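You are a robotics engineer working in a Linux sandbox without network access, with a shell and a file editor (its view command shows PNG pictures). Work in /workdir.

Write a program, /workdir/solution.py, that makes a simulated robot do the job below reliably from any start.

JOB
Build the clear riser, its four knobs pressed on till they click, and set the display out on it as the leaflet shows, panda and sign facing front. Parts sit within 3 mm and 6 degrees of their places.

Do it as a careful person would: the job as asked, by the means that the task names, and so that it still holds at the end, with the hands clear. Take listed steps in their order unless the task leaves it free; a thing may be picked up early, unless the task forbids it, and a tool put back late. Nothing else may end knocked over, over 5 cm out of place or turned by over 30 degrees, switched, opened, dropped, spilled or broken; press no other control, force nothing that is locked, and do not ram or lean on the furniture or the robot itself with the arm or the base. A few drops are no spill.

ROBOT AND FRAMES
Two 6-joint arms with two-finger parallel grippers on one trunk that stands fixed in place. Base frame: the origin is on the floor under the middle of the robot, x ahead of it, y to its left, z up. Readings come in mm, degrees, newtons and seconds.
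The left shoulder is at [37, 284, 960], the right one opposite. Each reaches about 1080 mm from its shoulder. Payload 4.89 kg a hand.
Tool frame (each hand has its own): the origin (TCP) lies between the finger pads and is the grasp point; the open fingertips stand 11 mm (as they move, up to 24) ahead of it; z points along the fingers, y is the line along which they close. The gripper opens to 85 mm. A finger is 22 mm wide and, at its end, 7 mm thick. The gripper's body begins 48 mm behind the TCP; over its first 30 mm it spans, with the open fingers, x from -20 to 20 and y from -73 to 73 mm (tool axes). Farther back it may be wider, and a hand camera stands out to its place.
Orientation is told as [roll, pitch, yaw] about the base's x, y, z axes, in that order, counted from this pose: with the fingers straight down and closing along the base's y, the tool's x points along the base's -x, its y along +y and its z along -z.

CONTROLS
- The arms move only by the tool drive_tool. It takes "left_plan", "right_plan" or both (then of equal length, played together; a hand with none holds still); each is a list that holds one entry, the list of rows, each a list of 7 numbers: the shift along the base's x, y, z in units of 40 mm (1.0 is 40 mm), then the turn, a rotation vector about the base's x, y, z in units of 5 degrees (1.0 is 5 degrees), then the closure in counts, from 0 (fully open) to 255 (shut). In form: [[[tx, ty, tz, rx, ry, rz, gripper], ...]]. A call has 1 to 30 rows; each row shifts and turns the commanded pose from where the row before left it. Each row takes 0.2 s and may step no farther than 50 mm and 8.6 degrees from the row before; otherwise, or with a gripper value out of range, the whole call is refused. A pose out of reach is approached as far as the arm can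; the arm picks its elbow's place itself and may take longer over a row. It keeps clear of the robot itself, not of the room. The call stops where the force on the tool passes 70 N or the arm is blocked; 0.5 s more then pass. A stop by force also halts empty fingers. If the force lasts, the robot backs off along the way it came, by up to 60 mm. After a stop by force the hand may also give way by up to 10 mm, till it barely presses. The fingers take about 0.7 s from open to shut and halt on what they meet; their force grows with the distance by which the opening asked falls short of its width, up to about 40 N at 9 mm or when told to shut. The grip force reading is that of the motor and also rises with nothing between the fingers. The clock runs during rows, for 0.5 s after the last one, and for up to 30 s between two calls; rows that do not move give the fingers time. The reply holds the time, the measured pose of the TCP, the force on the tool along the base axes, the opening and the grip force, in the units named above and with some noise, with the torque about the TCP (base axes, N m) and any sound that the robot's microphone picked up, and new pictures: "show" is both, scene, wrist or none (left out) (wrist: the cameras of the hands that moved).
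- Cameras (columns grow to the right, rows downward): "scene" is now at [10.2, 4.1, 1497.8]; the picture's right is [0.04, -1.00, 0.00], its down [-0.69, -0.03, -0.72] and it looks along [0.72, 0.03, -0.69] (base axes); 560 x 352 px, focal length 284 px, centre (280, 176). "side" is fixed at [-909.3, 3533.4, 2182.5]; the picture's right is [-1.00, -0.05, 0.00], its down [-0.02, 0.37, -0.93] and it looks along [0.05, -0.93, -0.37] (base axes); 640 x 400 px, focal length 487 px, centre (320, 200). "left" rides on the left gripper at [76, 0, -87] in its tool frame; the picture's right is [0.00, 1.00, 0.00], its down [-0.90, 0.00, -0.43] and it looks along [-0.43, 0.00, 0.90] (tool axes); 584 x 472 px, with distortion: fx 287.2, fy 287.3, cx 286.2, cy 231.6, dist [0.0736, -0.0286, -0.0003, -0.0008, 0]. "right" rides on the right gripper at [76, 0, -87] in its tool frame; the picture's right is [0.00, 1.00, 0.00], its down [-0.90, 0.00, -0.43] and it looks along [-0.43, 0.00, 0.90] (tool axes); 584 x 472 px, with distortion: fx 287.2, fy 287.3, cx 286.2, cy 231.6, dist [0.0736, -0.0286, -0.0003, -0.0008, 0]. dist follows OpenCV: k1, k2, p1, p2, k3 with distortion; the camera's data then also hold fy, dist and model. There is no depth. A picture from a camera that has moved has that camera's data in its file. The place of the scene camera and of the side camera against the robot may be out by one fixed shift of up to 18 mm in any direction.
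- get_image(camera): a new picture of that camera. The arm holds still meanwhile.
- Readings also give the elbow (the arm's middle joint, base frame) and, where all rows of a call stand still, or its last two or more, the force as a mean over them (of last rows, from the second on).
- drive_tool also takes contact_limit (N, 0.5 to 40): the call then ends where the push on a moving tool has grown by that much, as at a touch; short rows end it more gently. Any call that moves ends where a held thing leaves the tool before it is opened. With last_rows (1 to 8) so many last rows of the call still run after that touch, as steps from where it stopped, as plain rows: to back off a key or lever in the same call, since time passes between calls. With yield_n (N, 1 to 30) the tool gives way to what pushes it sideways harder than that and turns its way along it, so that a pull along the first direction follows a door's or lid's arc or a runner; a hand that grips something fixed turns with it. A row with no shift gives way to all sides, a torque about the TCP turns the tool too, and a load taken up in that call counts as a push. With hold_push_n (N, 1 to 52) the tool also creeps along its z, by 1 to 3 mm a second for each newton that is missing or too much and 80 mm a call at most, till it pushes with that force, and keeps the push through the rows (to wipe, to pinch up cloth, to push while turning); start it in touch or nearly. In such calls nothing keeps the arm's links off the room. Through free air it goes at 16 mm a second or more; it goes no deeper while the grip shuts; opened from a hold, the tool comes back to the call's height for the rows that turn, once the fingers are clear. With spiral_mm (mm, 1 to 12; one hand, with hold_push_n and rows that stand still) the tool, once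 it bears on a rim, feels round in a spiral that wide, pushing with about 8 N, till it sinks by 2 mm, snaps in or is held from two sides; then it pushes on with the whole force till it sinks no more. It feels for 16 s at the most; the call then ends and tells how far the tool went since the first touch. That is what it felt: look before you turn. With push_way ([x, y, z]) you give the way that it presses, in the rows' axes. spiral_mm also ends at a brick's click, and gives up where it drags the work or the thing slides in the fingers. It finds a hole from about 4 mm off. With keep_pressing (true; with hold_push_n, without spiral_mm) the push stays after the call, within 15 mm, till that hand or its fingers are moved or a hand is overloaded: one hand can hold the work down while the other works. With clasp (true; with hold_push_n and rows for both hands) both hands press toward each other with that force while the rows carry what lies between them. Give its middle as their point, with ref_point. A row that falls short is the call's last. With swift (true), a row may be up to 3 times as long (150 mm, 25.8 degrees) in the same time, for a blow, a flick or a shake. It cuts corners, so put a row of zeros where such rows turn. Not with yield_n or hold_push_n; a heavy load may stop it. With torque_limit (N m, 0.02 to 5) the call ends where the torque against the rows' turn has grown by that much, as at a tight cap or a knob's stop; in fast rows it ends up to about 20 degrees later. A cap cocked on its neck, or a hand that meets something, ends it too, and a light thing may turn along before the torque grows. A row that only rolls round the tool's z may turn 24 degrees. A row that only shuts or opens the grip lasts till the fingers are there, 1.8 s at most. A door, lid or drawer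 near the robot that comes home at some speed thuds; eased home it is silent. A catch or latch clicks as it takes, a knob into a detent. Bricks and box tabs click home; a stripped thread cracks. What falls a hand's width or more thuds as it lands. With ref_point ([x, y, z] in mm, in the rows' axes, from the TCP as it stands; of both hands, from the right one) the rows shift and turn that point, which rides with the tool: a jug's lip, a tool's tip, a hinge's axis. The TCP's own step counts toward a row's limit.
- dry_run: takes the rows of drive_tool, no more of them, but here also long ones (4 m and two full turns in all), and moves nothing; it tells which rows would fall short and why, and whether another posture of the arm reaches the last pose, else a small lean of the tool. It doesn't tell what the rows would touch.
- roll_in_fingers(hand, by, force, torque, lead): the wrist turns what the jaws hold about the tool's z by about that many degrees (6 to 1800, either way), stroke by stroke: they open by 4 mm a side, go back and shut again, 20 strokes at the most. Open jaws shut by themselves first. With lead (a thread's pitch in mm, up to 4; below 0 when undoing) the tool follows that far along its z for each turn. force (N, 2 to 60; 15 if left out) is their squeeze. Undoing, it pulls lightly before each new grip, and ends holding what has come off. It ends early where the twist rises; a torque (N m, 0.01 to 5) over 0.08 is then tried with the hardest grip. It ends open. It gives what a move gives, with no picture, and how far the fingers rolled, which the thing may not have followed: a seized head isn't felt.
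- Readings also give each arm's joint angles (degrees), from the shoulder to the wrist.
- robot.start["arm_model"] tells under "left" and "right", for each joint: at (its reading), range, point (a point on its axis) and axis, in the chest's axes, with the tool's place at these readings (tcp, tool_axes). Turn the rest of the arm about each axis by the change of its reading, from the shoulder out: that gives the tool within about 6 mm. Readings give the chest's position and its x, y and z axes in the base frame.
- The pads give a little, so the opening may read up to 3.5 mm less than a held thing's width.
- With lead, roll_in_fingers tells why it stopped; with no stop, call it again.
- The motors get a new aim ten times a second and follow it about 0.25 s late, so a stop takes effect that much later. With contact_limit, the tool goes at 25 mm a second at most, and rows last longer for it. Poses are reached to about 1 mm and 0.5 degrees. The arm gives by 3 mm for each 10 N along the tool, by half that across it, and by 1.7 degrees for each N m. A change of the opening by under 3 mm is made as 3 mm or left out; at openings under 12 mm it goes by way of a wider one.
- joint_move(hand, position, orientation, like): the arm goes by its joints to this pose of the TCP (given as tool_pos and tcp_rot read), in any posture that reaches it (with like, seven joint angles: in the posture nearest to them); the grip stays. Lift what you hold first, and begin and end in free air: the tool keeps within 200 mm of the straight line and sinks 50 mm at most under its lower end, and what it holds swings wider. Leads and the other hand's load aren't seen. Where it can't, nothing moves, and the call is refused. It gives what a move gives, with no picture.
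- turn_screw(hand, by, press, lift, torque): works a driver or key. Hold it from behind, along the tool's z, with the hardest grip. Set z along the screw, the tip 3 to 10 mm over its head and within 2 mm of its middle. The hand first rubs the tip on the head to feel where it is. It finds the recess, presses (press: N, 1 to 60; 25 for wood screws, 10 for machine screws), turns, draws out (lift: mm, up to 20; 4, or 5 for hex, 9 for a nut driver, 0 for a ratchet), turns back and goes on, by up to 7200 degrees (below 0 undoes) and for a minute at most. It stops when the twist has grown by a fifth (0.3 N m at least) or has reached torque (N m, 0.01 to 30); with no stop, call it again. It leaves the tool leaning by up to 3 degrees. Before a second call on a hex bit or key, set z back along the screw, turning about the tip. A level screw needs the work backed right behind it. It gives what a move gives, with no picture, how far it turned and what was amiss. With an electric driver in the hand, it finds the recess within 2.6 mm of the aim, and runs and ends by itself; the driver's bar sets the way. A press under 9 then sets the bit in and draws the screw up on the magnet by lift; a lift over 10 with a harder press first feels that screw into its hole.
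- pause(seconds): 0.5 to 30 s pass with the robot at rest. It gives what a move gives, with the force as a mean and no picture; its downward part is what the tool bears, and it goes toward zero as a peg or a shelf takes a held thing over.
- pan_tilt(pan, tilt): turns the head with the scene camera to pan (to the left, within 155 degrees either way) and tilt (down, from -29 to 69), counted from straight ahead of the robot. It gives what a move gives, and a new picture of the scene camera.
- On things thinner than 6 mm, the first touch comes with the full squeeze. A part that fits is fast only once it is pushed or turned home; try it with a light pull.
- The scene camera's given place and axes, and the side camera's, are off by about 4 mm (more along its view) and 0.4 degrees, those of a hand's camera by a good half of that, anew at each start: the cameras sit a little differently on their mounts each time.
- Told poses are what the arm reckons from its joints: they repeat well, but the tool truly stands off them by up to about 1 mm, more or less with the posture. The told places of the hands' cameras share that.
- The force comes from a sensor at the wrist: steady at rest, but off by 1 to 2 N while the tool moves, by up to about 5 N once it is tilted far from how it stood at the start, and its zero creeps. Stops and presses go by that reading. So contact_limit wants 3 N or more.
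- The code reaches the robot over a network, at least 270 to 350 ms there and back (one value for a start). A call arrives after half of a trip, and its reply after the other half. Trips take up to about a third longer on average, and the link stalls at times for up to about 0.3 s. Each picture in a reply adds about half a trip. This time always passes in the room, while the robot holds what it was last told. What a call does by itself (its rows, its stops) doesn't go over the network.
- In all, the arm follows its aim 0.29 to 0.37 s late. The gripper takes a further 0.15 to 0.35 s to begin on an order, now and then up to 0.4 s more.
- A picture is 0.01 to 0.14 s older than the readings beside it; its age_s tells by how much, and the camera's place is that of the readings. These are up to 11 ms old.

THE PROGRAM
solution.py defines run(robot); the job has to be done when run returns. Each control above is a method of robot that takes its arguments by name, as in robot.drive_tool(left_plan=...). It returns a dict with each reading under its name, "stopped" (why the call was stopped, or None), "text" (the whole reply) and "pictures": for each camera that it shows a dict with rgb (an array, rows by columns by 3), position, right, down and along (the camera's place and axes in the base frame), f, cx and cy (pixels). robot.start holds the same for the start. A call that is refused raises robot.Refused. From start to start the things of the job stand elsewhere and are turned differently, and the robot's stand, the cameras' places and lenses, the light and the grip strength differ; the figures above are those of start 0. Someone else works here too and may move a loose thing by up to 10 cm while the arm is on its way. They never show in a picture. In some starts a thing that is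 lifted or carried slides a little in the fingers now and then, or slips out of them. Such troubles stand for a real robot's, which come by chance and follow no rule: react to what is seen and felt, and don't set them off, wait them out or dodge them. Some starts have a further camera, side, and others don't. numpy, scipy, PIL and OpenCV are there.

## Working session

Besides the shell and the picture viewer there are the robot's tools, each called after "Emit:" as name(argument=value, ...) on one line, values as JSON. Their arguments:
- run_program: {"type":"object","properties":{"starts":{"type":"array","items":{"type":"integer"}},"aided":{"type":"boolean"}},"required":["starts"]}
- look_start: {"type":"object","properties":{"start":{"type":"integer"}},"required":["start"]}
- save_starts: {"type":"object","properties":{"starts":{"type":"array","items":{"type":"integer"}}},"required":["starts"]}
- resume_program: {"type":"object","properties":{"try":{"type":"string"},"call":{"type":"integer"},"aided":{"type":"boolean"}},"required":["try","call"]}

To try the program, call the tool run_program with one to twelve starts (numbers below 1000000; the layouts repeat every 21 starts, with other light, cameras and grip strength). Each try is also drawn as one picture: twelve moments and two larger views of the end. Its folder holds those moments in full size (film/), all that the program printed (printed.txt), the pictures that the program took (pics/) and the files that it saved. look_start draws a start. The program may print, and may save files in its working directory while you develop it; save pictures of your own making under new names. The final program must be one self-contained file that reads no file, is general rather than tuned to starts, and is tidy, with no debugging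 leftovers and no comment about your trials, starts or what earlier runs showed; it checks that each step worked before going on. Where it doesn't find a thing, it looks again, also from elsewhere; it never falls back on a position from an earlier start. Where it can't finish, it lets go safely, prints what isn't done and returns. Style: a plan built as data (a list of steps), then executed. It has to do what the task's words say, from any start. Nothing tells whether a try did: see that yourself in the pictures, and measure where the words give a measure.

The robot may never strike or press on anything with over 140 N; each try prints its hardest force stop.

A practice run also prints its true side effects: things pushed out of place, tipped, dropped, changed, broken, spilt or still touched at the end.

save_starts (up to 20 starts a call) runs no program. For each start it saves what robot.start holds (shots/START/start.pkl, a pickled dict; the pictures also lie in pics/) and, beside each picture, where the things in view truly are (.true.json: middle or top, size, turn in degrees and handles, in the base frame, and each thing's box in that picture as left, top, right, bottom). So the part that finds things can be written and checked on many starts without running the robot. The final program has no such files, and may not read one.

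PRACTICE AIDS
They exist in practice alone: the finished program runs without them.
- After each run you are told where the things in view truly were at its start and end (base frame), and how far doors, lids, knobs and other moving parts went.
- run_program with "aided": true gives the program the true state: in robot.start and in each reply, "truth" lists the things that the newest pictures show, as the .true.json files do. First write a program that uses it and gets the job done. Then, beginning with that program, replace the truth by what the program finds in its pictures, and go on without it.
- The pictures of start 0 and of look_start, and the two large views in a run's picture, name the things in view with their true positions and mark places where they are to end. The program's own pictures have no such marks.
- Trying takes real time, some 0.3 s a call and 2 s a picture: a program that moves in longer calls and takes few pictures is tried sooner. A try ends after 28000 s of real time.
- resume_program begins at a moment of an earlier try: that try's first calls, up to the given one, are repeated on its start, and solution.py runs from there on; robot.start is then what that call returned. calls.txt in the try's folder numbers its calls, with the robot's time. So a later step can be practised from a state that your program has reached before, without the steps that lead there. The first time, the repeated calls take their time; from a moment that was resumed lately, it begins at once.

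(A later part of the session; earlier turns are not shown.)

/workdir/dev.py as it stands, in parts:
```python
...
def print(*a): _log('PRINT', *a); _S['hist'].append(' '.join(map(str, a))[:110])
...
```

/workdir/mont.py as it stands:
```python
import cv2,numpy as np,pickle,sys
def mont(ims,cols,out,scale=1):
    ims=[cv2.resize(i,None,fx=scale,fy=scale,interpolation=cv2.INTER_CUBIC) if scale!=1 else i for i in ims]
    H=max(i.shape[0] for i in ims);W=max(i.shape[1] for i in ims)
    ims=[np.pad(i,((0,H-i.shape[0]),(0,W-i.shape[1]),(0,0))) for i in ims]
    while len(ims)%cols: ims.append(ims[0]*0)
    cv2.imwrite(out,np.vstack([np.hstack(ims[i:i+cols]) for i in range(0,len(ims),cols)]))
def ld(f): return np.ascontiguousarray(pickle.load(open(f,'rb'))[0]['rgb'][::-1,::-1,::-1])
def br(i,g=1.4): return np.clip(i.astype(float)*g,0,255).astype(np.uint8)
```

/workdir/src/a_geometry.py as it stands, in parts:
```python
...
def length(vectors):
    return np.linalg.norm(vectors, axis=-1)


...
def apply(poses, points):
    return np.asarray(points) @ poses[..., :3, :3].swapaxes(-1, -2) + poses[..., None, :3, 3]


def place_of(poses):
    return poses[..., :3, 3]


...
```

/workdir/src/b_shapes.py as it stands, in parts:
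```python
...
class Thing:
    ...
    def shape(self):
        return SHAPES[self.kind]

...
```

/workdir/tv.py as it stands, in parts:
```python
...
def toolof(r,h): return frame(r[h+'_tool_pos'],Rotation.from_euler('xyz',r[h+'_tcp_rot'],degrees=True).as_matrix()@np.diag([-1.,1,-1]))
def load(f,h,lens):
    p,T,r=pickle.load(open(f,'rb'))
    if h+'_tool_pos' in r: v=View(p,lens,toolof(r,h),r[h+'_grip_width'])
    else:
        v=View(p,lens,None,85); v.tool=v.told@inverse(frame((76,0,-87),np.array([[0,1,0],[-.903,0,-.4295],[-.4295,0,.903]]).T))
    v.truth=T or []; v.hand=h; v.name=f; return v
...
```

View /workdir/v/a.png

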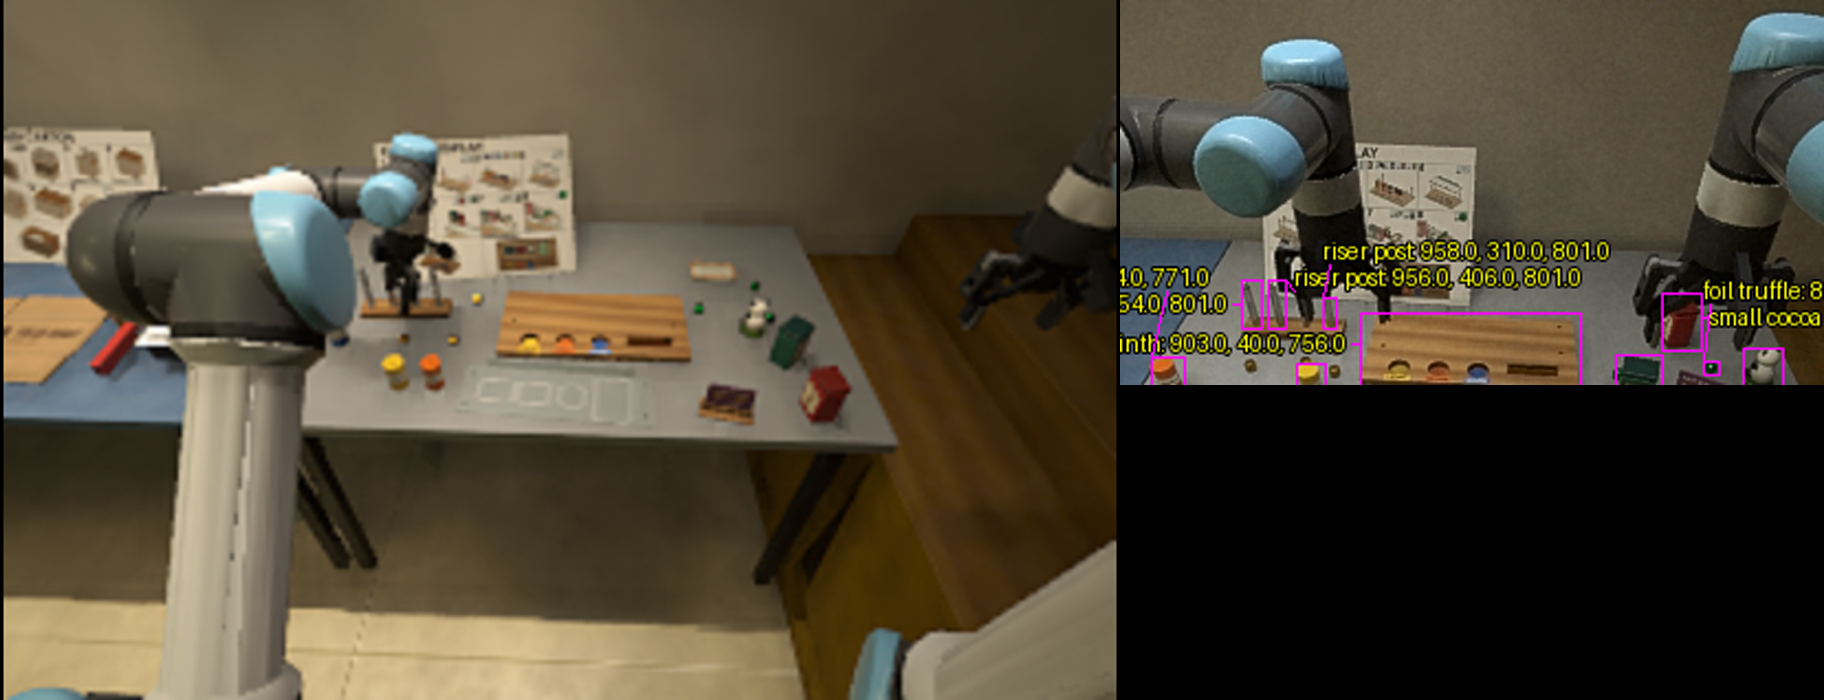

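```bash
cd /workdir && python - <<'E'
import cv2,numpy as np,pickle,glob,json
from tv import *
ims=[]
for f in sorted(glob.glob('shots/*/start.pkl'))[:40]:
    d=pickle.load(open(f,'rb'))
    for cam in ('side','scene'):
      if cam in d['pictures']:
        p=d['pictures'][cam]; Rm=np.array([p['right'],p['down'],p['along']])
        for h in ('left','right'):
            T=toolof(d,h); pr=lambda P:(lambda q:q[:,:2]/q[:,2:]*p['f']+(p['cx'],p['cy']))((P-p['position'])@Rm.T)
            c=pr(apply(T,[(0,0,-80)]))[0]; dist=length(place_of(T)-p['position']); k=dist/p['f']*1.0
            side=abs(((place_of(T)-p['position'])/dist)@T[:3,1])
            if 20<c[0]<p['rgb'].shape[1]-20 and 20<c[1]<p['rgb'].shape[0]-20: ims.append((side/k**.5,k,f,cam,h,br(cv2.warpAffine(p['rgb'][...,::-1],np.array([[k,0,160-k*c[0]],[0,k,160-k*c[1]]]),(320,320),flags=cv2.INTER_CUBIC),1.5)))
ims.sort(key=lambda e:-e[0]); print([e[:5] for e in ims[:4]])
a=cv2.imread('runs/014_start7/film/09_870s.png')[70:200,170:300]
mont([e[5] for e in ims[:4]]+[br(cv2.resize(a,(320,320),interpolation=cv2.INTER_CUBIC),1.5)],5,'v/a.png')
E
```

```text
[(np.float64(0.34285236520811163), np.float64(7.805731746180886), 'shots/17/start.pkl', 'side', 'left'), (np.float64(0.33198397482135555), np.float64(8.131293174005531), 'shots/15/start.pkl', 'side', 'left'), (np.float64(0.33092473345064904), np.float64(6.625062545826156), 'shots/7/start.pkl', 'side', 'right'), (np.float64(0.33022717379134087), np.float64(8.062427606394227), 'shots/10/start.pkl', 'side', 'left')]
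```

View /workdir/v/a.png

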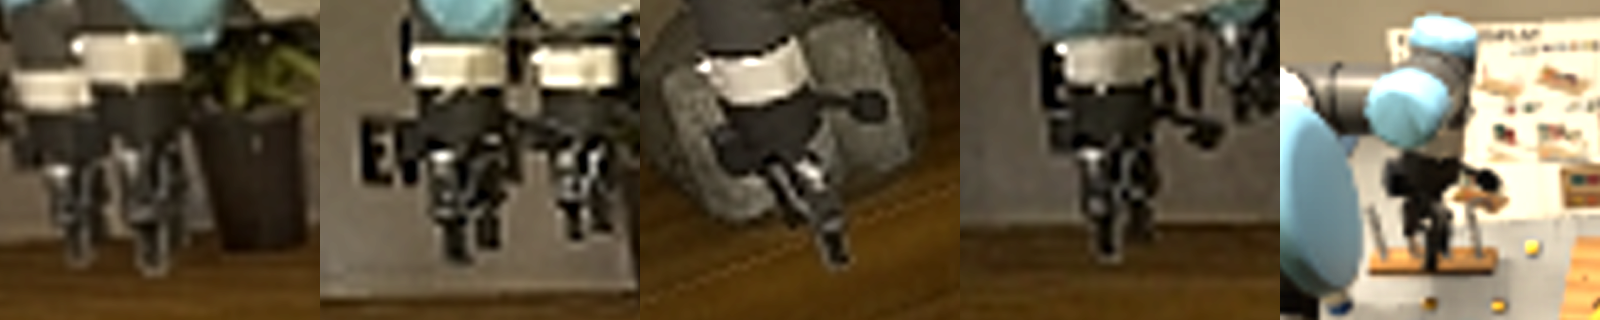

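```bash
cd /workdir && ls && wc -l src/* && cat src/a_geometry.py src/b_shapes.py
```

```text
ba.py
ba2.py
base.py
build.sh
cal0.pkl
cal0b.pkl
dev.py
drop.py
dump.py
e1.py
e2.py
ed.py
ex.py
f2.py
f3.py
f4.py
fit.py
id014.pkl
kin.py
lens010.pkl
lg.py
lg.sh
m1.py
m2.py
m3.py
meas.py
mont.py
ortho.py
pics
r1.py
r2.py
r3.py
r4.py
rs.py
runs
sh.py
shots
shp.py
solution.py
src
src_010
src_013
start0
t1.py
t10.py
t11.py
t12.py
t13.py
t2.py
t3.py
t4.py
t5.py
t6.py
t7.py
t8.py
t9.py
tumb.py
tv.py
v
worlds.pkl
x1.py
x2.py
x3.py
  115 src/a_geometry.py
  312 src/b_shapes.py
  378 src/c_vision.py
  238 src/d_space.py
   87 src/e_hands.py
  153 src/f_scene.py
  490 src/g_job.py
 1773 total
"""Build the clear riser and set the cocoa display out on it as the leaflet shows.

The hand cameras find every part and are calibrated on the deck's printed outlines. The plinth
is drawn to where both arms reach it. Each step of PLAN then looks at its part, chooses a grasp
that is free at both ends, carries the part low, seats it by touch and looks at the result.
Lengths are in mm, angles in degrees, forces in newtons; poses are 4x4 matrices in the base frame.
"""
from contextlib import suppress
from dataclasses import dataclass, field
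from functools import cache, cached_property
from itertools import compress, islice, product

import cv2
import numpy as np
from scipy.optimize import least_squares
from scipy.spatial import ConvexHull
from scipy.spatial.transform import Rotation

TABLE = 740.0
X, Y, Z = np.eye(3)
inverse = np.linalg.inv


class Setback(Exception):
    """An attempt went wrong in a way that another look and another try may mend."""


# ------------------------------------------------------------------------------------ geometry

def length(vectors):
    return np.linalg.norm(vectors, axis=-1)


def frame(position=(0, 0, 0), rotation=np.eye(3)):
    """Poses from positions and rotation matrices; leading axes broadcast."""
    position, rotation = np.asarray(position, float), np.asarray(rotation, float)
    poses = np.zeros(np.broadcast_shapes(position.shape[:-1], rotation.shape[:-2]) + (4, 4))
    poses[..., :3, :3], poses[..., :3, 3], poses[..., 3, 3] = rotation, position, 1
    return poses


def turned(vectors):
    """Poses that only turn, by these rotation vectors."""
    vectors = np.asarray(vectors, float)
    matrices = Rotation.from_rotvec(vectors.reshape(-1, 3), degrees=True).as_matrix()
    return frame(rotation=matrices.reshape(vectors.shape[:-1] + (3, 3)))


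def about(axis, angles):
    return turned(np.multiply.outer(angles, axis))


def level(x, y, z, yaw=0):
    return frame(np.stack(np.broadcast_arrays(x, y, z), -1)) @ about(Z, yaw)


def raised(poses, height):
    return frame(np.multiply.outer(height, Z)) @ poses


def nudged(pose, change, pivot=(0, 0, 0)):
    """The pose shifted by change[:3] and turned by change[3:] about a pivot, in its own axes."""
    return pose @ frame(np.add(pivot, change[:3])) @ turned(change[3:]) @ frame(np.negative(pivot))


def apply(poses, points):
    return np.asarray(points) @ poses[..., :3, :3].swapaxes(-1, -2) + poses[..., None, :3, 3]


def place_of(poses):
    return poses[..., :3, 3]


def yaw_of(poses):
    return np.degrees(np.arctan2(poses[..., 1, 0], poses[..., 0, 0]))


def tilt_of(poses):
    return np.degrees(np.arccos(np.clip(poses[..., 2, 2], -1, 1)))


def angle_between(first, second):
    trace = (first[..., :3, :3] * second[..., :3, :3]).sum((-1, -2))
    return np.degrees(np.arccos(np.clip((trace - 1) / 2, -1, 1)))


def wrap(angles):
    return (angles + 180) % 360 - 180


def grid(*axes):
    """All combinations of the values, one array for each axis."""
    return [a.ravel() for a in np.meshgrid(*axes, indexing="ij")]


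def outline(half_x, half_y, corner):
    """The corners of a rounded rectangle."""
    arc = np.radians(np.linspace(0, 90, 7 if corner > 6 else 3))
    quarter = np.c_[half_x - corner * (1 - np.cos(arc)), half_y - corner * (1 - np.sin(arc))]
    return np.vstack([quarter, quarter[::-1] * (-1, 1), -quarter, quarter[::-1] * (1, -1)])


def spread_over(spans, spacing):
    """Where evenly spaced points fall on a chain of spans: on which span, and at what share."""
    walked = np.r_[0, np.cumsum(spans)]
    stops = np.arange(0, walked[-1], spacing)
    span = np.searchsorted(walked, stops, "right") - 1
    return span, ((stops - walked[span]) / spans[span])[:, None]


def trace(corners, spacing):
    """Evenly spaced points around a polygon."""
    sides = np.roll(corners, -1, 0) - corners
    side, share = spread_over(length(sides), spacing)
    return corners[side] + share * sides[side]

# -------------------------------------------------------------------------------------- shapes
# A thing's origin is the middle of its underside and its front is its own -y side.

@dataclass(eq=False)
class Part:
    """A convex piece of a thing. Its role is "solid", "support" (things may stand on it),
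    "print" (a flat patch), "line" (a printed outline) or "clear" (solid, but not to be seen)."""
    colour: str
    points: np.ndarray
    role: str = "solid"

    @cached_property
    def hull(self):
        return ConvexHull(self.points)

    @cached_property
    def planes(self):
        return np.unique(self.hull.equations.round(4), axis=0)

    def silhouette(self, eye):
        """The two ends of each edge that parts the facets facing the eye from the others."""
        hull = self.hull
        facing = hull.equations[:, :3] @ eye + hull.equations[:, 3] > 0
        facet, corner = np.nonzero(facing[:, None] & ~facing[hull.neighbors])
        return [self.points[hull.simplices[facet, (corner + i) % 3]] for i in (1, 2)]

    def moved(self, pose):
        return Part(self.colour, apply(pose, self.points), self.role)

    def contains(self, points):
        return (points @ self.planes[:, :3].T + self.planes[:, 3]).max(-1) < -0.05

    def crossed(self, starts, ways, first, last):
        """Whether the lines start + t * way pass through the part, for t from first to last."""
        outside = starts @ self.planes[:, :3].T + self.planes[:, 3] + 0.6
        rate = ways @ self.planes[:, :3].T + 1e-9
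        crossing = -outside / rate
        enters = np.where(rate < 0, crossing, first).max(-1).clip(min=first)
        return enters < np.where(rate > 0, crossing, last).min(-1).clip(max=last)

    def surface(self, count):
        """Points spread over the surface, and their normals."""
        if self.role == "line":
            ring = self.points[:len(self.points) // 2]
            points = trace(ring, length(ring - np.roll(ring, 1, 0)).sum() / count)
            return points, np.tile(Z, (len(points), 1))
        corners = self.points[self.hull.simplices]
        area = np.cumsum(length(np.cross(*(corners[:, 1:] - corners[:, :1]).swapaxes(0, 1))))
        facet = np.searchsorted(area, (np.arange(count) + 0.5) / count * area[-1])
        weights = np.random.default_rng(0).dirichlet((1, 1, 1), count)
        return np.einsum("nk,nkd->nd", weights, corners[facet]), self.hull.equations[facet, :3]


def slab(colour, half_x, half_y, bottom, top, at=(0, 0), corner=0.2, role="solid"):
    ring = outline(half_x, half_y, corner) + at
    return Part(colour, np.vstack([np.c_[ring, np.full(len(ring), z)] for z in (top, bottom)]), role)


def soft_box(colour, half_x, half_y, bottom, top, radius):
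    """A box with all of its edges rounded."""
    insets = [(radius * (1 - np.cos(a)), radius * (1 - np.sin(a))) for a in np.radians([0, 45, 80])]
    return Part(colour, np.vstack([
        slab(colour, half_x - side, half_y - side, bottom + end, top - end, corner=radius - side).points
        for side, end in insets]))


def lathe(colour, profile, at=(0, 0), role="solid"):
    angles = np.radians(np.arange(0, 360, 15))
    rings = [np.c_[r * np.cos(angles), r * np.sin(angles), np.full(24, z)] for r, z in profile]
    return Part(colour, np.vstack(rings) + (*at, 0), role)


def drum(colour, radius, bottom, top, at=(0, 0), role="solid"):
    return lathe(colour, [(radius, top), (radius, bottom)], at, role)


def egg(colour, centre, radii, turn=(0, 0, 0)):
    ball = lathe(colour, [(np.cos(a), np.sin(a)) for a in np.radians(np.arange(-80, 90, 20))])
    rotation = Rotation.from_euler("xyz", turn, degrees=True).as_matrix()
    return Part(colour, ball.points * radii).moved(frame(centre, rotation))


TIPS = {"upright": (0, 0, 0), "on its side": (0, 90, 0), "upside down": (180, 0, 0),
        "on its back": (-90, 0, 0), "on its face": (90, 0, 0), "on its other side": (0, -90, 0)}


@dataclass(eq=False)
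class Shape:
    """What a kind of thing looks like. It looks the same again after a turn by `repeat`."""
    parts: list
    repeat: int = 360

    @cached_property
    def points(self):
        return np.vstack([part.points for part in self.parts])

    @cached_property
    def middle(self):
        return (self.points.min(0) + self.points.max(0)) / 2

    @cached_property
    def radius(self):
        return length(self.points - self.middle).max()

    def resting(self, rest):
        """Its pose when it rests this way on level ground, over the origin."""
        if rest == "upright":
            return frame()
        pose = turned(TIPS[rest]) @ frame(-self.middle)
        return raised(pose, -apply(pose, self.points)[:, 2].min())

    @cached_property
    def rests(self):
        """The ways in which it can rest without being held up."""
        sizes = {rest: np.ptp(apply(self.resting(rest), self.points), axis=0)
                 for rest in list(TIPS)[:{15: 3, 180: 4, 360: 6}[self.repeat]]}
        return [rest for rest, size in sizes.items() if size[2] < 5.5 * size.min()]

    @cached_property
    def solids(self):
        return [part for part in self.parts if part.role in ("solid", "support")]

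    @cached_property
    def samples(self):
        """Points on the visible surface, with their normals and the bits of their colours."""
        coloured = [part for part in self.parts if part.colour]
        total = sum(part.hull.area ** 0.5 for part in coloured)
        found = []
        for part in coloured:
            points, normals = part.surface(int(260 * part.hull.area ** 0.5 / total))
            bare = np.ones(len(points), bool)
            for other in self.parts:
                if other.role not in ("clear", "line"):
                    bare &= ~other.contains(points)
            found.append((points[bare], normals[bare], np.full(bare.sum(), bits_of(part))))
        return [np.concatenate(column) for column in zip(*found)]


POST_HOLES = [(-163, 73.5), (163, 73.5), (-163, -2.5), (163, -2.5)]
SOCKETS = {"yellow": (-125, -60), "orange": (-55, -60), "blue": (15, -60)}
SLOT = (110, -60)
MARKS = {"green tub": (-112, -3.1), "red tub": (-43, -3.1), "panda": (28.1, -3.1),
         "dish": (103.2, -3.1)}
RACK_HOLES = [(x, 0) for x in (-72, -24, 24, 72)]
PLINTH_TOP, DECK_TOP, DISH_FLOOR, SHOULDER = 20, 5, 4, 98


def plinth_shape():
    flat = dict(bottom=PLINTH_TOP - 0.1, top=PLINTH_TOP + 0.1, role="print")
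    parts = [slab("wood", 189.8, 94.7, 0, PLINTH_TOP, role="support"),
             slab("brass", 44.8, 8, PLINTH_TOP, PLINTH_TOP + 12, SLOT)]
    parts += [drum("", 3.9, at=at, **flat) for at in POST_HOLES]
    for colour, (x, y) in SOCKETS.items():
        parts += [drum(colour, 19.6, at=(x, y), **flat),
                  slab(colour, 22, 6.8, at=(x, y - 28.1), **flat)]
    return Shape(parts)


def deck_shape():
    line = dict(bottom=DECK_TOP - 0.5, top=DECK_TOP - 0.4, role="line")
    return Shape([slab("line", 30.3, 24.3, at=MARKS["green tub"], corner=4, **line),
                  slab("line", 30.3, 24.3, at=MARKS["red tub"], corner=4, **line),
                  drum("line", 27.4, at=MARKS["panda"], **line),
                  slab("line", 29.3, 51.3, at=MARKS["dish"], corner=4, **line),
                  slab("", 180, 57.5, 0, DECK_TOP, role="clear"),
                  slab("", 148, 2, DECK_TOP, 30, (0, 55.5), role="clear")])


def tin_shape(colour):
    return Shape([drum(colour, 17.6, 0, 49.5), drum(colour, 18.3, 49.5, 61.5),
                  drum("label", 17.8, 19, 40, role="print")], repeat=15)


def tub_shape(colour):
    return Shape([soft_box(colour, 27.4, 21.3, 0, 84, 3.4), soft_box(colour, 29, 23, 76.6, 88, 3.9),
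                  slab("label", 20.1, 21.5, 15.6, 60.8, role="print")], repeat=180)


def dish_shape():
    walls = [slab("", 1.5, 48, 0, 20, (x, 0), role="clear") for x in (-26.3, 26.3)]
    walls += [slab("", 25, 1.5, 0, 20, (0, y), role="clear") for y in (-49.3, 49.3)]
    return Shape([slab("rim", 26.5, 49.4, 19.7, 19.8, corner=11, role="line"), *walls,
                  slab("paper glare", 20, 43, 0, DISH_FLOOR - 1, corner=8, role="floor")], repeat=180)


def panda_shape():
    parts = [drum("lawn", 26.3, 0, 5.5), egg("paper glare", (0, 2.9, 26.4), (20.3, 18, 21.7)),
             egg("paper glare", (0, -0.2, 58.9), (18.7, 16.4, 16.4))]
    for side in (-1, 1):
        parts += [egg("black", (side * 13.1, 0.6, 73.2), (5.6, 2.7, 5.8)),
                  egg("black", (side * 6.3, -13, 59.5), (4.5, 3, 5)),
                  egg("black", (side * 15.1, -6.2, 36.8), (5.8, 12.6, 6), (21.5, 0, -19.5 * side)),
                  egg("black", (side * 12.4, -14.7, 15.5), (8.2, 10.6, 6.9))]
    return Shape(parts)


def leaflet_shape():
    parts = [slab("paper label", 211, 1.5, 1, 70, role="print"), slab("", 212, 1, 0, 304)]
    return Shape([part.moved(about(X, -29.5)) for part in parts])


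SHAPES = {
    "plinth": plinth_shape(),
    "deck": deck_shape(),
    "leaflet": leaflet_shape(),
    "rack": Shape([slab("wood", 95, 25, 0, 18)], repeat=180),
    "holder": Shape([slab("wood", 45, 22, 0, 6), slab("wood", 45, 8, 6, 18)], repeat=180),
    "post": Shape([drum("steel", 3.6, 0, 13), drum("steel", 7.5, 13, SHOULDER),
                   drum("steel", 7.5, SHOULDER - 0.1, SHOULDER + 0.1, role="print"),
                   lathe("steel", [(3.8, SHOULDER), (3.8, 112), (2.6, 113.3)])], repeat=15),
    "sign": Shape([slab("purple", 40, 2, 0, 60)]),
    "knob": Shape([lathe("brass", [(10, 0), (9.9, 13.5), (9, 16.3), (5.5, 18)]),
                   drum("black", 4, -0.1, 0.1, role="print")], repeat=15),
    "dish": dish_shape(),
    "panda": panda_shape(),
    "truffle": Shape([lathe("foil", [(10.6, 0), (10.8, 7), (10.6, 11), (9.3, 14.5), (6.3, 17.3),
                                     (2.5, 19.5)])], repeat=15),
    **{f"{colour} tin": tin_shape(colour) for colour in SOCKETS},
    **{f"{colour} tub": tub_shape(colour) for colour in ("green", "red")},
}
SIGN_IN_HOLDER = frame((0, 0, 6))
SHAPES["sign in holder"] = Shape(
    [SHAPES["sign"].parts[0].moved(SIGN_IN_HOLDER), *SHAPES["holder"].parts], repeat=180)


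class Thing:
    """Something on the table. It moves along with the thing that it is `on`, and its `rim` tells
    how deep it sits in a hole of that thing, or over a peg."""

    def __init__(self, kind, pose, on=None, rim=0, lost=False):
        self.kind, self.on, self.rim, self.lost = kind, on, rim, lost
        self.pose, self.rest = pose, "upright"
        self.measured = False       # whether its yaw is known better than one picture tells it
        self.seats = []             # where it was last bound for, and where it was taken from

    @property
    def pose(self):
        return self.on.pose @ self.local if self.on else self.local

    @pose.setter
    def pose(self, pose):
        self.local = inverse(self.on.pose) @ pose if self.on else pose

    def attach(self, base):
        pose, self.on = self.pose, base
        self.pose = pose

    @property
    def shape(self):
        return SHAPES[self.kind]

    @property
    def centre(self):
        return apply(self.pose, [self.shape.middle])[0]

    @property
    def shows_yaw(self):
        return self.shape.repeat > 15 or self.rest not in ("upright", "upside down")

    def rides_on(self, other):
        return self is other or (self.on is not None and self.on.rides_on(other))


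@dataclass
class Seat:
    """A place for a thing, in the frame of the thing under it or, without one, on the table."""
    base: Thing
    place: np.ndarray
    rim: float = 0

    @property
    def pose(self):
        return self.base.pose @ self.place if self.base else self.place

    def holds(self, thing):
        """Whether the thing sits here, well within what the job allows."""
        miss, repeat = inverse(self.pose) @ thing.pose, thing.shape.repeat
        turn = abs((yaw_of(miss) + repeat / 2) % repeat - repeat / 2) * thing.shows_yaw
        near = length(place_of(miss)) < (3 if thing.kind == "deck" else 2)
        return thing.on is self.base and near and max(turn, tilt_of(miss)) < 4

    def receive(self, thing):
        thing.on, thing.local, thing.rim, thing.measured = self.base, self.place, self.rim, False
        thing.rest = max(TIPS, key=lambda rest: turned(TIPS[rest])[2] @ self.place[2])


# --------------------------------------------------------------------------------- the gripper

OPEN = 85.3


def fingertip(opening):
    """How far the fingertips stand ahead of the TCP; they swing forward as they close."""
    return np.sqrt(57.5 ** 2 - (opening / 2 - 5.5) ** 2) - 33


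def finger_parts(opening):
    """Pad and knuckle of both fingers in the tool frame, from rows of
    (half width, inner y, outer y, z)."""
    y, tip = opening / 2, fingertip(opening)
    pad = [(11, y, y + 7, tip), (11, y, y + 12, tip - 20), (11, y, y + 14, tip - 37.5)]
    knuckle = [(13.5, y + 3, y + 14, tip - 37.5), (19.5, y + 2, y + 31, tip - 49),
               (19.5, 8, 62 + y / 4, -75)]
    return [Part("", np.array([(sx * half, sy * edge, z) for half, *edges, z in rows
                               for edge in edges for sx in (-1, 1)]))
            for rows in (pad, knuckle) for sy in (-1, 1)]


PALM = slab("", 22, 30, -80, -54)
WRIST = [drum("", 42, -150, -80), drum("", 62, -300, -150), slab("", 30, 26, -125, -72, (72, 0))]
```

```bash
cd /workdir && cat src/c_vision.py
```

```text
# -------------------------------------------------------------------------------------- vision

# Ranges of hue, saturation and value, in a picture balanced so that the table is (1, 1, 1).
COLOURS = {
    "table": ((-60, 300), (0, 0.14), (0.4, 1.7)),
    "wood": ((22, 37), (0.33, 0.8), (0.25, 1.9)),
    "yellow": ((38, 58), (0.4, 1), (0.5, 9)),
    "orange": ((9, 27), (0.55, 1), (0.5, 9)),
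    "blue": ((205, 238), (0.28, 1), (0.25, 9)),
    "green": ((140, 200), (0.14, 1), (0.08, 0.9)),
    "red": ((-14, 12), (0.4, 1), (0.15, 1.4)),
    "foil": ((105, 153), (0.55, 1), (0.1, 9)),
    "lawn": ((58, 110), (0.3, 1), (0.12, 1.3)),
    "purple": ((-75, 20), (0.13, 0.6), (0.15, 1.1)),
    "brass": ((34, 60), (0.45, 1), (0.15, 9)),
    "rim": ((18, 42), (0.25, 1), (0.5, 9)),
    "paper": ((25, 70), (0.055, 0.32), (0.5, 9)),
    "label": ((25, 60), (0.15, 0.62), (0.4, 9)),
    "glare": ((-60, 300), (0, 0.2), (1.5, 9)),
    "black": ((-60, 300), (0, 1), (0, 0.4)),
    "steel": ((-60, 300), (0, 0.4), (0.3, 0.9)),
    "line": ((-60, 300), (0, 0.5), (0.5, 9)),
}
BITS = {name: 1 << i for i, name in enumerate(COLOURS)}
HIDDEN = 1 << len(COLOURS)


def bits_of(part):
    return sum(BITS[name] for name in part.colour.split())


@dataclass
class Lens:
    """Corrections to a hand camera: shift (3), turn (3), focal length in percent; table colour."""
    error: np.ndarray = field(default_factory=lambda: np.zeros(7))
    grey: np.ndarray = None


class View:
    """One picture of a hand camera, with the pose of the tool that took it."""

    def __init__(self, picture, lens, tool, opening):
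        self.picture, self.lens, self.tool, self.opening = picture, lens, tool, opening
        self.rgb = cv2.GaussianBlur(picture["rgb"].astype(np.float32), (0, 0), 0.7)
        self.size = np.array(self.rgb.shape[1::-1])
        left, _, right = np.linalg.svd([picture[axis] for axis in ("right", "down", "along")])
        self.told = frame(picture["position"], (left @ right).T)
        self.correct()

    def correct(self):
        self.camera = nudged(self.told, self.lens.error[:6])
        self.eye = place_of(self.camera)

    def project(self, points):
        """Pixel positions of points; those behind the camera land far outside the picture."""
        picture, local = self.picture, (points - self.eye) @ self.camera[:3, :3]
        x, y = (local[..., i] / np.maximum(local[..., 2], 1) for i in (0, 1))
        k1, k2, p1, p2, k3 = picture["dist"]
        r = np.minimum(x * x + y * y, 2)
        gain, zoom = 1 + r * (k1 + r * (k2 + r * k3)), 1 + self.lens.error[6] / 100
        u = (x * gain + 2 * p1 * x * y + p2 * (r + 2 * x * x)) * picture["f"] * zoom
        v = (y * gain + 2 * p2 * x * y + p1 * (r + 2 * y * y)) * picture["fy"] * zoom
        return np.stack([u + picture["cx"] - 0.5, v + picture["cy"] - 0.5], -1)

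    def lookup(self, image, pixels):
        """The nearest pixels' values; what lies outside gets the value of the border."""
        index = np.clip(pixels + 0.5, 0, self.size - 1).astype(np.int32)
        return image[index[..., 1], index[..., 0]]

    def cover(self, mask, pose, part):
        points = apply(pose, part.points)
        points = points[(points - self.eye) @ self.camera[:3, 2] > 10]
        if len(points):
            corners = self.project(points).round().astype(np.int32)
            cv2.fillConvexPoly(mask, cv2.convexHull(corners), 1)

    @cached_property
    def own_hand(self):
        mask = np.zeros(self.rgb.shape[:2], np.uint8)
        mask[[0, -1]] = mask[:, [0, -1]] = 1
        for part in finger_parts(self.opening) + [PALM]:
            self.cover(mask, self.tool, part)
        return mask

    def hidden(self, others=(), roles=("solid", "print")):
        """The pixels that show the hand, or the parts of other things that have these roles."""
        mask = self.own_hand.copy()
        for other in others:
            for part in other.shape.parts:
                if part.role in roles:
                    self.cover(mask, other.pose, part)
        return cv2.dilate(mask, np.ones((5, 5), np.uint8)) > 0

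    @cached_property
    def colours(self):
        """For each pixel, the bits of all the colours that it might be."""
        balanced = (self.rgb / self.lens.grey).astype(np.float32)
        hue, saturation, value = cv2.split(cv2.cvtColor(balanced, cv2.COLOR_RGB2HSV))
        grey = balanced.mean(-1)
        opened = cv2.morphologyEx(grey, cv2.MORPH_OPEN, np.ones((7, 7), np.uint8))
        closed = cv2.morphologyEx(grey, cv2.MORPH_CLOSE, np.ones((31, 31), np.uint8))
        dull = cv2.morphologyEx(saturation, cv2.MORPH_OPEN, np.ones((13, 13), np.uint8))
        also = {"line": grey > 1.1 * opened + 0.02, "steel": grey < 0.88 * closed,
                "rim": saturation > dull + 0.17}
        bits = np.zeros(hue.shape, np.int32)
        for name, (hues, saturations, values) in COLOURS.items():
            match = ((hue - hues[0]) % 360 <= hues[1] - hues[0]) & also.get(name, True)
            match &= (saturation >= saturations[0]) & (saturation <= saturations[1])
            match &= (value >= values[0]) & (value <= values[1])
            if name in ("line", "rim"):
                match = cv2.dilate(match.astype(np.uint8), np.ones((3, 3), np.uint8)) > 0
            bits[match] |= BITS[name]
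        return bits


def table_grid(spacing):
    """Points on the part of the table plane that the arms reach."""
    x, y = np.meshgrid(np.arange(520, 1160, spacing), np.arange(-700, 780, spacing), indexing="ij")
    return np.stack([x, y, np.full(x.shape, TABLE)], -1)


def balance(views):
    """The colour of the table, which fills most of these views of one camera."""
    points = table_grid(10)[10:-12, 30:-30].reshape(-1, 3)
    seen = np.vstack([view.lookup(view.rgb, pixels)[~view.lookup(view.hidden(), pixels)]
                      for view in views for pixels in [view.project(points)]])
    grey = np.median(seen[seen.min(1) > 0.7 * seen.max(1)], axis=0)
    for _ in range(3):
        grey = np.median(seen[(seen / grey).min(1) > 0.88 * (seen / grey).max(1)], axis=0)
    return grey


def table_outline(views):
    """The four corners of the stretch of table top that the views show."""
    points = table_grid(3)
    votes = sum(np.where(view.lookup(view.colours, pixels) & BITS["table"], 1, -1)
                * ~view.lookup(view.hidden(), pixels)
                for view in views for pixels in [view.project(points)])
    bare = cv2.morphologyEx((votes > 0).astype(np.uint8), cv2.MORPH_OPEN, np.ones((7, 7), np.uint8))
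    _, labels, stats, _ = cv2.connectedComponentsWithStats(bare)
    top = points[labels == 1 + stats[1:, cv2.CC_STAT_AREA].argmax()]
    return cv2.boxPoints(cv2.minAreaRect(top[:, :2].astype(np.float32)))


def sky():
    """Directions spread evenly over the upper half of a sphere."""
    height, angle = (np.arange(130) + 0.5) / 130, np.arange(130) * np.pi * (3 - 5 ** 0.5)
    return np.c_[np.c_[np.cos(angle), np.sin(angle)] * np.sqrt(1 - height ** 2)[:, None], height]


SKY = sky()


@cache
def template(shape, rest):
    """The shape resting on level ground: its pose, sample points on its surface and on rings
    around it, their colours, which are on the surface, and their weights from each direction."""
    pose = shape.resting(rest)
    points, normals, bits = shape.samples
    body = apply(pose, shape.points)
    corners = body[ConvexHull(body[:, :2]).vertices] * (1, 1, 0)
    ring = trace(corners, length(corners - np.roll(corners, 1, 0)).sum() / 40)
    outward = np.cross(np.roll(ring, -1, 0) - np.roll(ring, 1, 0), Z)
    ring += outward / length(outward)[:, None] * (5 + shape.radius / 25)
    ring = np.vstack([ring, ring + min(body[:, 2].max(), 90) * Z]) if shape.solids else ring[:0]
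    ways = SKY @ pose[:3, :3]
    weights, ring_weights = (ways @ normals.T).clip(min=0), np.ones((len(ways), len(ring)))
    for part in shape.solids:
        weights *= ~part.crossed(points, ways[:, None], 0, 1e3)
        ring_weights *= ~part.crossed(apply(inverse(pose), ring), ways[:, None], -1e3, 1e3)
    return (pose, np.vstack([apply(pose, points), ring]),
            np.r_[bits, np.full(len(ring), bits_of(shape.parts[0]))],
            np.arange(len(points) + len(ring)) < len(points), np.c_[weights, ring_weights])


class Matcher:
    """Tells how well the colours in some views agree with a shape at rest on given spots.

    The surface has to show its colours, and the rings around it other ones."""

    def __init__(self, shape, views, others, rest="upright"):
        self.shape, self.views = shape, views
        self.rest, *self.samples, self.weights = template(shape, rest)
        roles = ("solid", "print", "support") if shape.radius > 90 else ("solid", "print")
        self.images = [np.where(view.hidden(others, roles), HIDDEN, view.colours) for view in views]

    def tally(self, poses, stride=1):
        """Summed over the views: how much is in sight and how much of that disagrees,
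        each for the surface and for the rings."""
        points, bits, surface = (column[::stride] for column in self.samples)
        world = apply(poses, points).astype(np.float32)
        middle = apply(poses, [points.mean(0)])[..., 0, :]
        groups = np.c_[surface, ~surface] / len(points)
        sight, wrong = np.zeros((2,) + poses.shape[:-2] + (2,))
        for view, image in zip(self.views, self.images):
            way = np.einsum("...i,...ij->...j", view.eye - middle, poses[..., :3, :3])
            found = view.lookup(image, view.project(world))
            weight = self.weights[:, ::stride][(way @ SKY.T).argmax(-1)] * (found != HIDDEN)
            sight += weight @ groups
            wrong += (weight * ((found & bits > 0) != surface)) @ groups
        return sight, wrong

    def score(self, poses, stride=1):
        sight, wrong = self.tally(poses, stride)
        return 0.6 * sight[..., 0] - wrong[..., 0] - wrong[..., 1]

    def likeness(self, pose, least=0.01):
        """The share of the surface that agrees, less what the rings speak against it;
        0 if too little is in sight."""
        sight, wrong = self.tally(pose)
        return 1 - (wrong[0] + wrong[1]) / sight[0] if sight[0] > least else 0

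    def climb(self, pose, step, turn):
        """The best pose nearby on the same level."""
        while step > 0.4:
            dx, dy, yaw = grid([0, -step, step], [0, -step, step], np.unique([0, -turn, turn]))
            poses = np.vstack([pose[None], pose @ level(dx, dy, 0, yaw)])
            best = self.score(poses).round(9).argmax()
            pose = poses[best]
            if best == 0:
                step, turn = step / 2, turn / 2
        return pose

    def search(self, spots, allowed, step):
        """The best pose, at any yaw, on a grid of spots; None if the colour is nowhere."""
        main = self.shape.parts[0]
        height = apply(self.rest, main.points)[:, 2].mean()
        hits = sum(view.lookup(image, view.project(spots + height * Z)) & bits_of(main) > 0
                   for view, image in zip(self.views, self.images))
        hits = cv2.GaussianBlur(hits * allowed * 1.0, (0, 0), self.shape.radius / step / 2.5)
        spots = spots[allowed & (hits > 0.15 * hits.max())]
        spots = spots[np.argsort(-hits[allowed & (hits > 0.15 * hits.max())])[:1200]]
        if len(spots) == 0:
            return None
        repeat = self.shape.repeat if abs(self.rest[2, 2]) > 0.99 else 360
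        turn = min(np.degrees(step / self.shape.radius) * 1.5, 20) if repeat > 15 else 0
        poses = frame(spots)[:, None] @ about(Z, np.arange(0, repeat, turn or repeat))
        poses = poses.reshape(-1, 4, 4)
        for stride, keep in ((13, 4000), (3, 300), (1, 4)):
            scores = np.concatenate([self.score(poses[i:i + 5000], stride)
                                     for i in range(0, len(poses), 5000)])
            poses = poses[np.argsort(-scores)[:keep]]
        return max((self.climb(pose, step / 2, turn / 2) for pose in poses), key=self.score)


def contour(view, things):
    """Points on the outlines of the things as the view sees them, the outlines' normals in the
    picture, and which of the points are on printed lines."""
    found = []
    for thing in things:
        eye = apply(inverse(thing.pose), [view.eye])[0]
        for part in thing.shape.parts:
            if part.role in ("clear", "floor"):
                continue
            first, second = part.silhouette(eye)
            ray = (first + second) / 2 - eye
            spans = view.picture["f"] * length(np.cross(second - first, ray)) / length(ray) ** 2
            edge, share = spread_over(spans, np.clip(spans.sum() / 150, 2.5, 8))
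            way = (second - first)[edge]
            points = first[edge] + share * way
            found.append((apply(thing.pose, points),
                          apply(thing.pose, points + way / length(way)[:, None]),
                          np.full(len(points), part.role == "line")))
    points, onward, is_line = (np.concatenate(column) for column in zip(*found))
    seen = np.ones(len(points), bool)
    for thing in things:
        local = apply(inverse(thing.pose), np.vstack([view.eye, points]))
        for solid in thing.shape.solids:
            seen &= ~solid.crossed(local[0], local[1:] - local[0], 0, 1)
    way = view.project(onward[seen]) - view.project(points[seen])
    return points[seen], way[:, ::-1] * (1, -1) / (length(way)[:, None] + 1e-9), is_line[seen]


def edges(view, things, hidden, reach):
    """Outline points of the things, the pixels of the edges found near them, and their normals."""
    points, across, is_line = contour(view, things)
    pixels = view.project(points)
    offsets = np.arange(-reach - 4, reach + 4.01, 0.25)
    probes = (pixels[:, None] + offsets[:, None] * across[:, None]).astype(np.float32)
    profile = cv2.remap(view.rgb, probes[..., 0], probes[..., 1], cv2.INTER_CUBIC)

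    def at(shift):
        return profile[:, 16 + shift:len(offsets) - 16 + shift]

    ridge = np.minimum(length(at(0) - at(-14)), length(at(0) - at(14)))
    ridge *= at(0)[..., 0] > at(-14)[..., 0] / 2 + at(14)[..., 0] / 2
    strength = np.where(is_line[:, None], ridge, length(at(3) - at(-3)))
    sharp = np.where(is_line[:, None], length(2 * at(0) - at(-9) - at(9)), strength)
    rows, last = np.arange(len(points)), strength.shape[1] - 3
    peak = (strength * (1 - 0.3 * (offsets[16:-16] / reach) ** 2)).argmax(1).clip(2, last)
    for _ in range(4):
        peak = (peak + np.argmax([sharp[rows, peak + i] for i in (-1, 0, 1)], 0) - 1).clip(2, last)
    low, middle, high = (sharp[rows, peak + i] for i in (-2, 0, 2))
    bend = np.minimum(low - 2 * middle + high, -1e-6)
    shift = offsets[16:-16][peak] + np.clip(0.25 * (low - high) / bend, -0.3, 0.3)
    found = pixels + shift[:, None] * across
    good = (strength[rows, peak] > 6) & (abs(shift) < reach - 0.6)
    good &= ~view.lookup(hidden, pixels) & ~view.lookup(hidden, found)
    return points[good], found[good], across[good]


def misfit(view, points, found, across):
    return ((view.project(points) - found) * across).sum(-1)


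def refine(things, views, others, spread, reaches=(5, 3, 2, 2)):
    """Move the first thing, which bears the rest, so that all outlines meet the edges in the views.

    `spread` tells how far it may be off along and about the base's axes; 0 holds that motion
    fixed. Returns how many outline points then lie on an edge, and what share that is of those
    in sight."""
    spread = np.array(spread, float)
    free = spread > 0
    masks = [view.hidden(others) for view in views]
    start, middle = things[0].pose, things[0].centre

    def motion(values):
        change = np.zeros(6)
        change[free] = values * spread[free]
        return nudged(frame(), change, middle)

    values = np.zeros(free.sum())
    for reach in reaches:
        sightings = [edges(view, things, mask, reach) for view, mask in zip(views, masks)]
        undo = inverse(motion(values))

        def residuals(trial):
            moved = motion(trial) @ undo
            return np.concatenate([misfit(view, apply(moved, points), *rest)
                                   for view, (points, *rest) in zip(views, sightings)])

        values = least_squares(lambda trial: np.r_[residuals(trial), trial * reach / 4], values,
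                               loss="cauchy", f_scale=reach / 4, max_nfev=12).x
        things[0].pose = motion(values) @ start
    agreeing = (abs(residuals(values)) < 0.8).sum()
    in_sight = sum((~view.lookup(mask, view.project(contour(view, things)[0]))).sum()
                   for view, mask in zip(views, masks))
    return agreeing, agreeing / max(in_sight, 1)


def lettered(sign, view):
    """Whether the sign shows light lettering on what is taken for its front."""
    x, z = grid(np.arange(-30, 30), np.arange(32, 50))
    pixels = view.project(apply(sign.pose, np.c_[x, np.full(len(x), -2), z]))
    dark, light = np.percentile(view.lookup(view.rgb, pixels)[:, 1], (25, 92))
    return light > 1.5 * dark


def calibrate(deck, views, others):
    """Fit the errors of the hand cameras, and the deck's pose, to its outlines in the views."""
    lenses = list({id(view.lens): view.lens for view in views}.values())
    start = deck.pose
    spread = np.r_[30, 30, 10, np.tile([2, 2, 2, 0.4, 0.4, 0.4, 0.7], len(lenses))]
    values = np.r_[0, 0, 0, np.ravel([lens.error for lens in lenses])] / spread

    def adopt(trial):
        trial = trial * spread
        deck.pose = start @ level(*trial[:2], 0, trial[2])
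        for lens, error in zip(lenses, trial[3:].reshape(-1, 7)):
            lens.error = error
        for view in views:
            view.correct()

    for reach in (9, 6, 4, 2.5, 2):
        sightings = [edges(view, [deck], view.hidden(others), reach) for view in views]
        undo = inverse(deck.pose)

        def residuals(trial):
            adopt(trial)
            return np.concatenate([misfit(view, apply(deck.pose @ undo, points), *rest)
                                   for view, (points, *rest) in zip(views, sightings)]
                                  + [trial * reach / 8])

        values = least_squares(residuals, values, loss="cauchy", f_scale=reach / 5, max_nfev=15).x
        adopt(values)
    return np.median(abs(residuals(values)))
```

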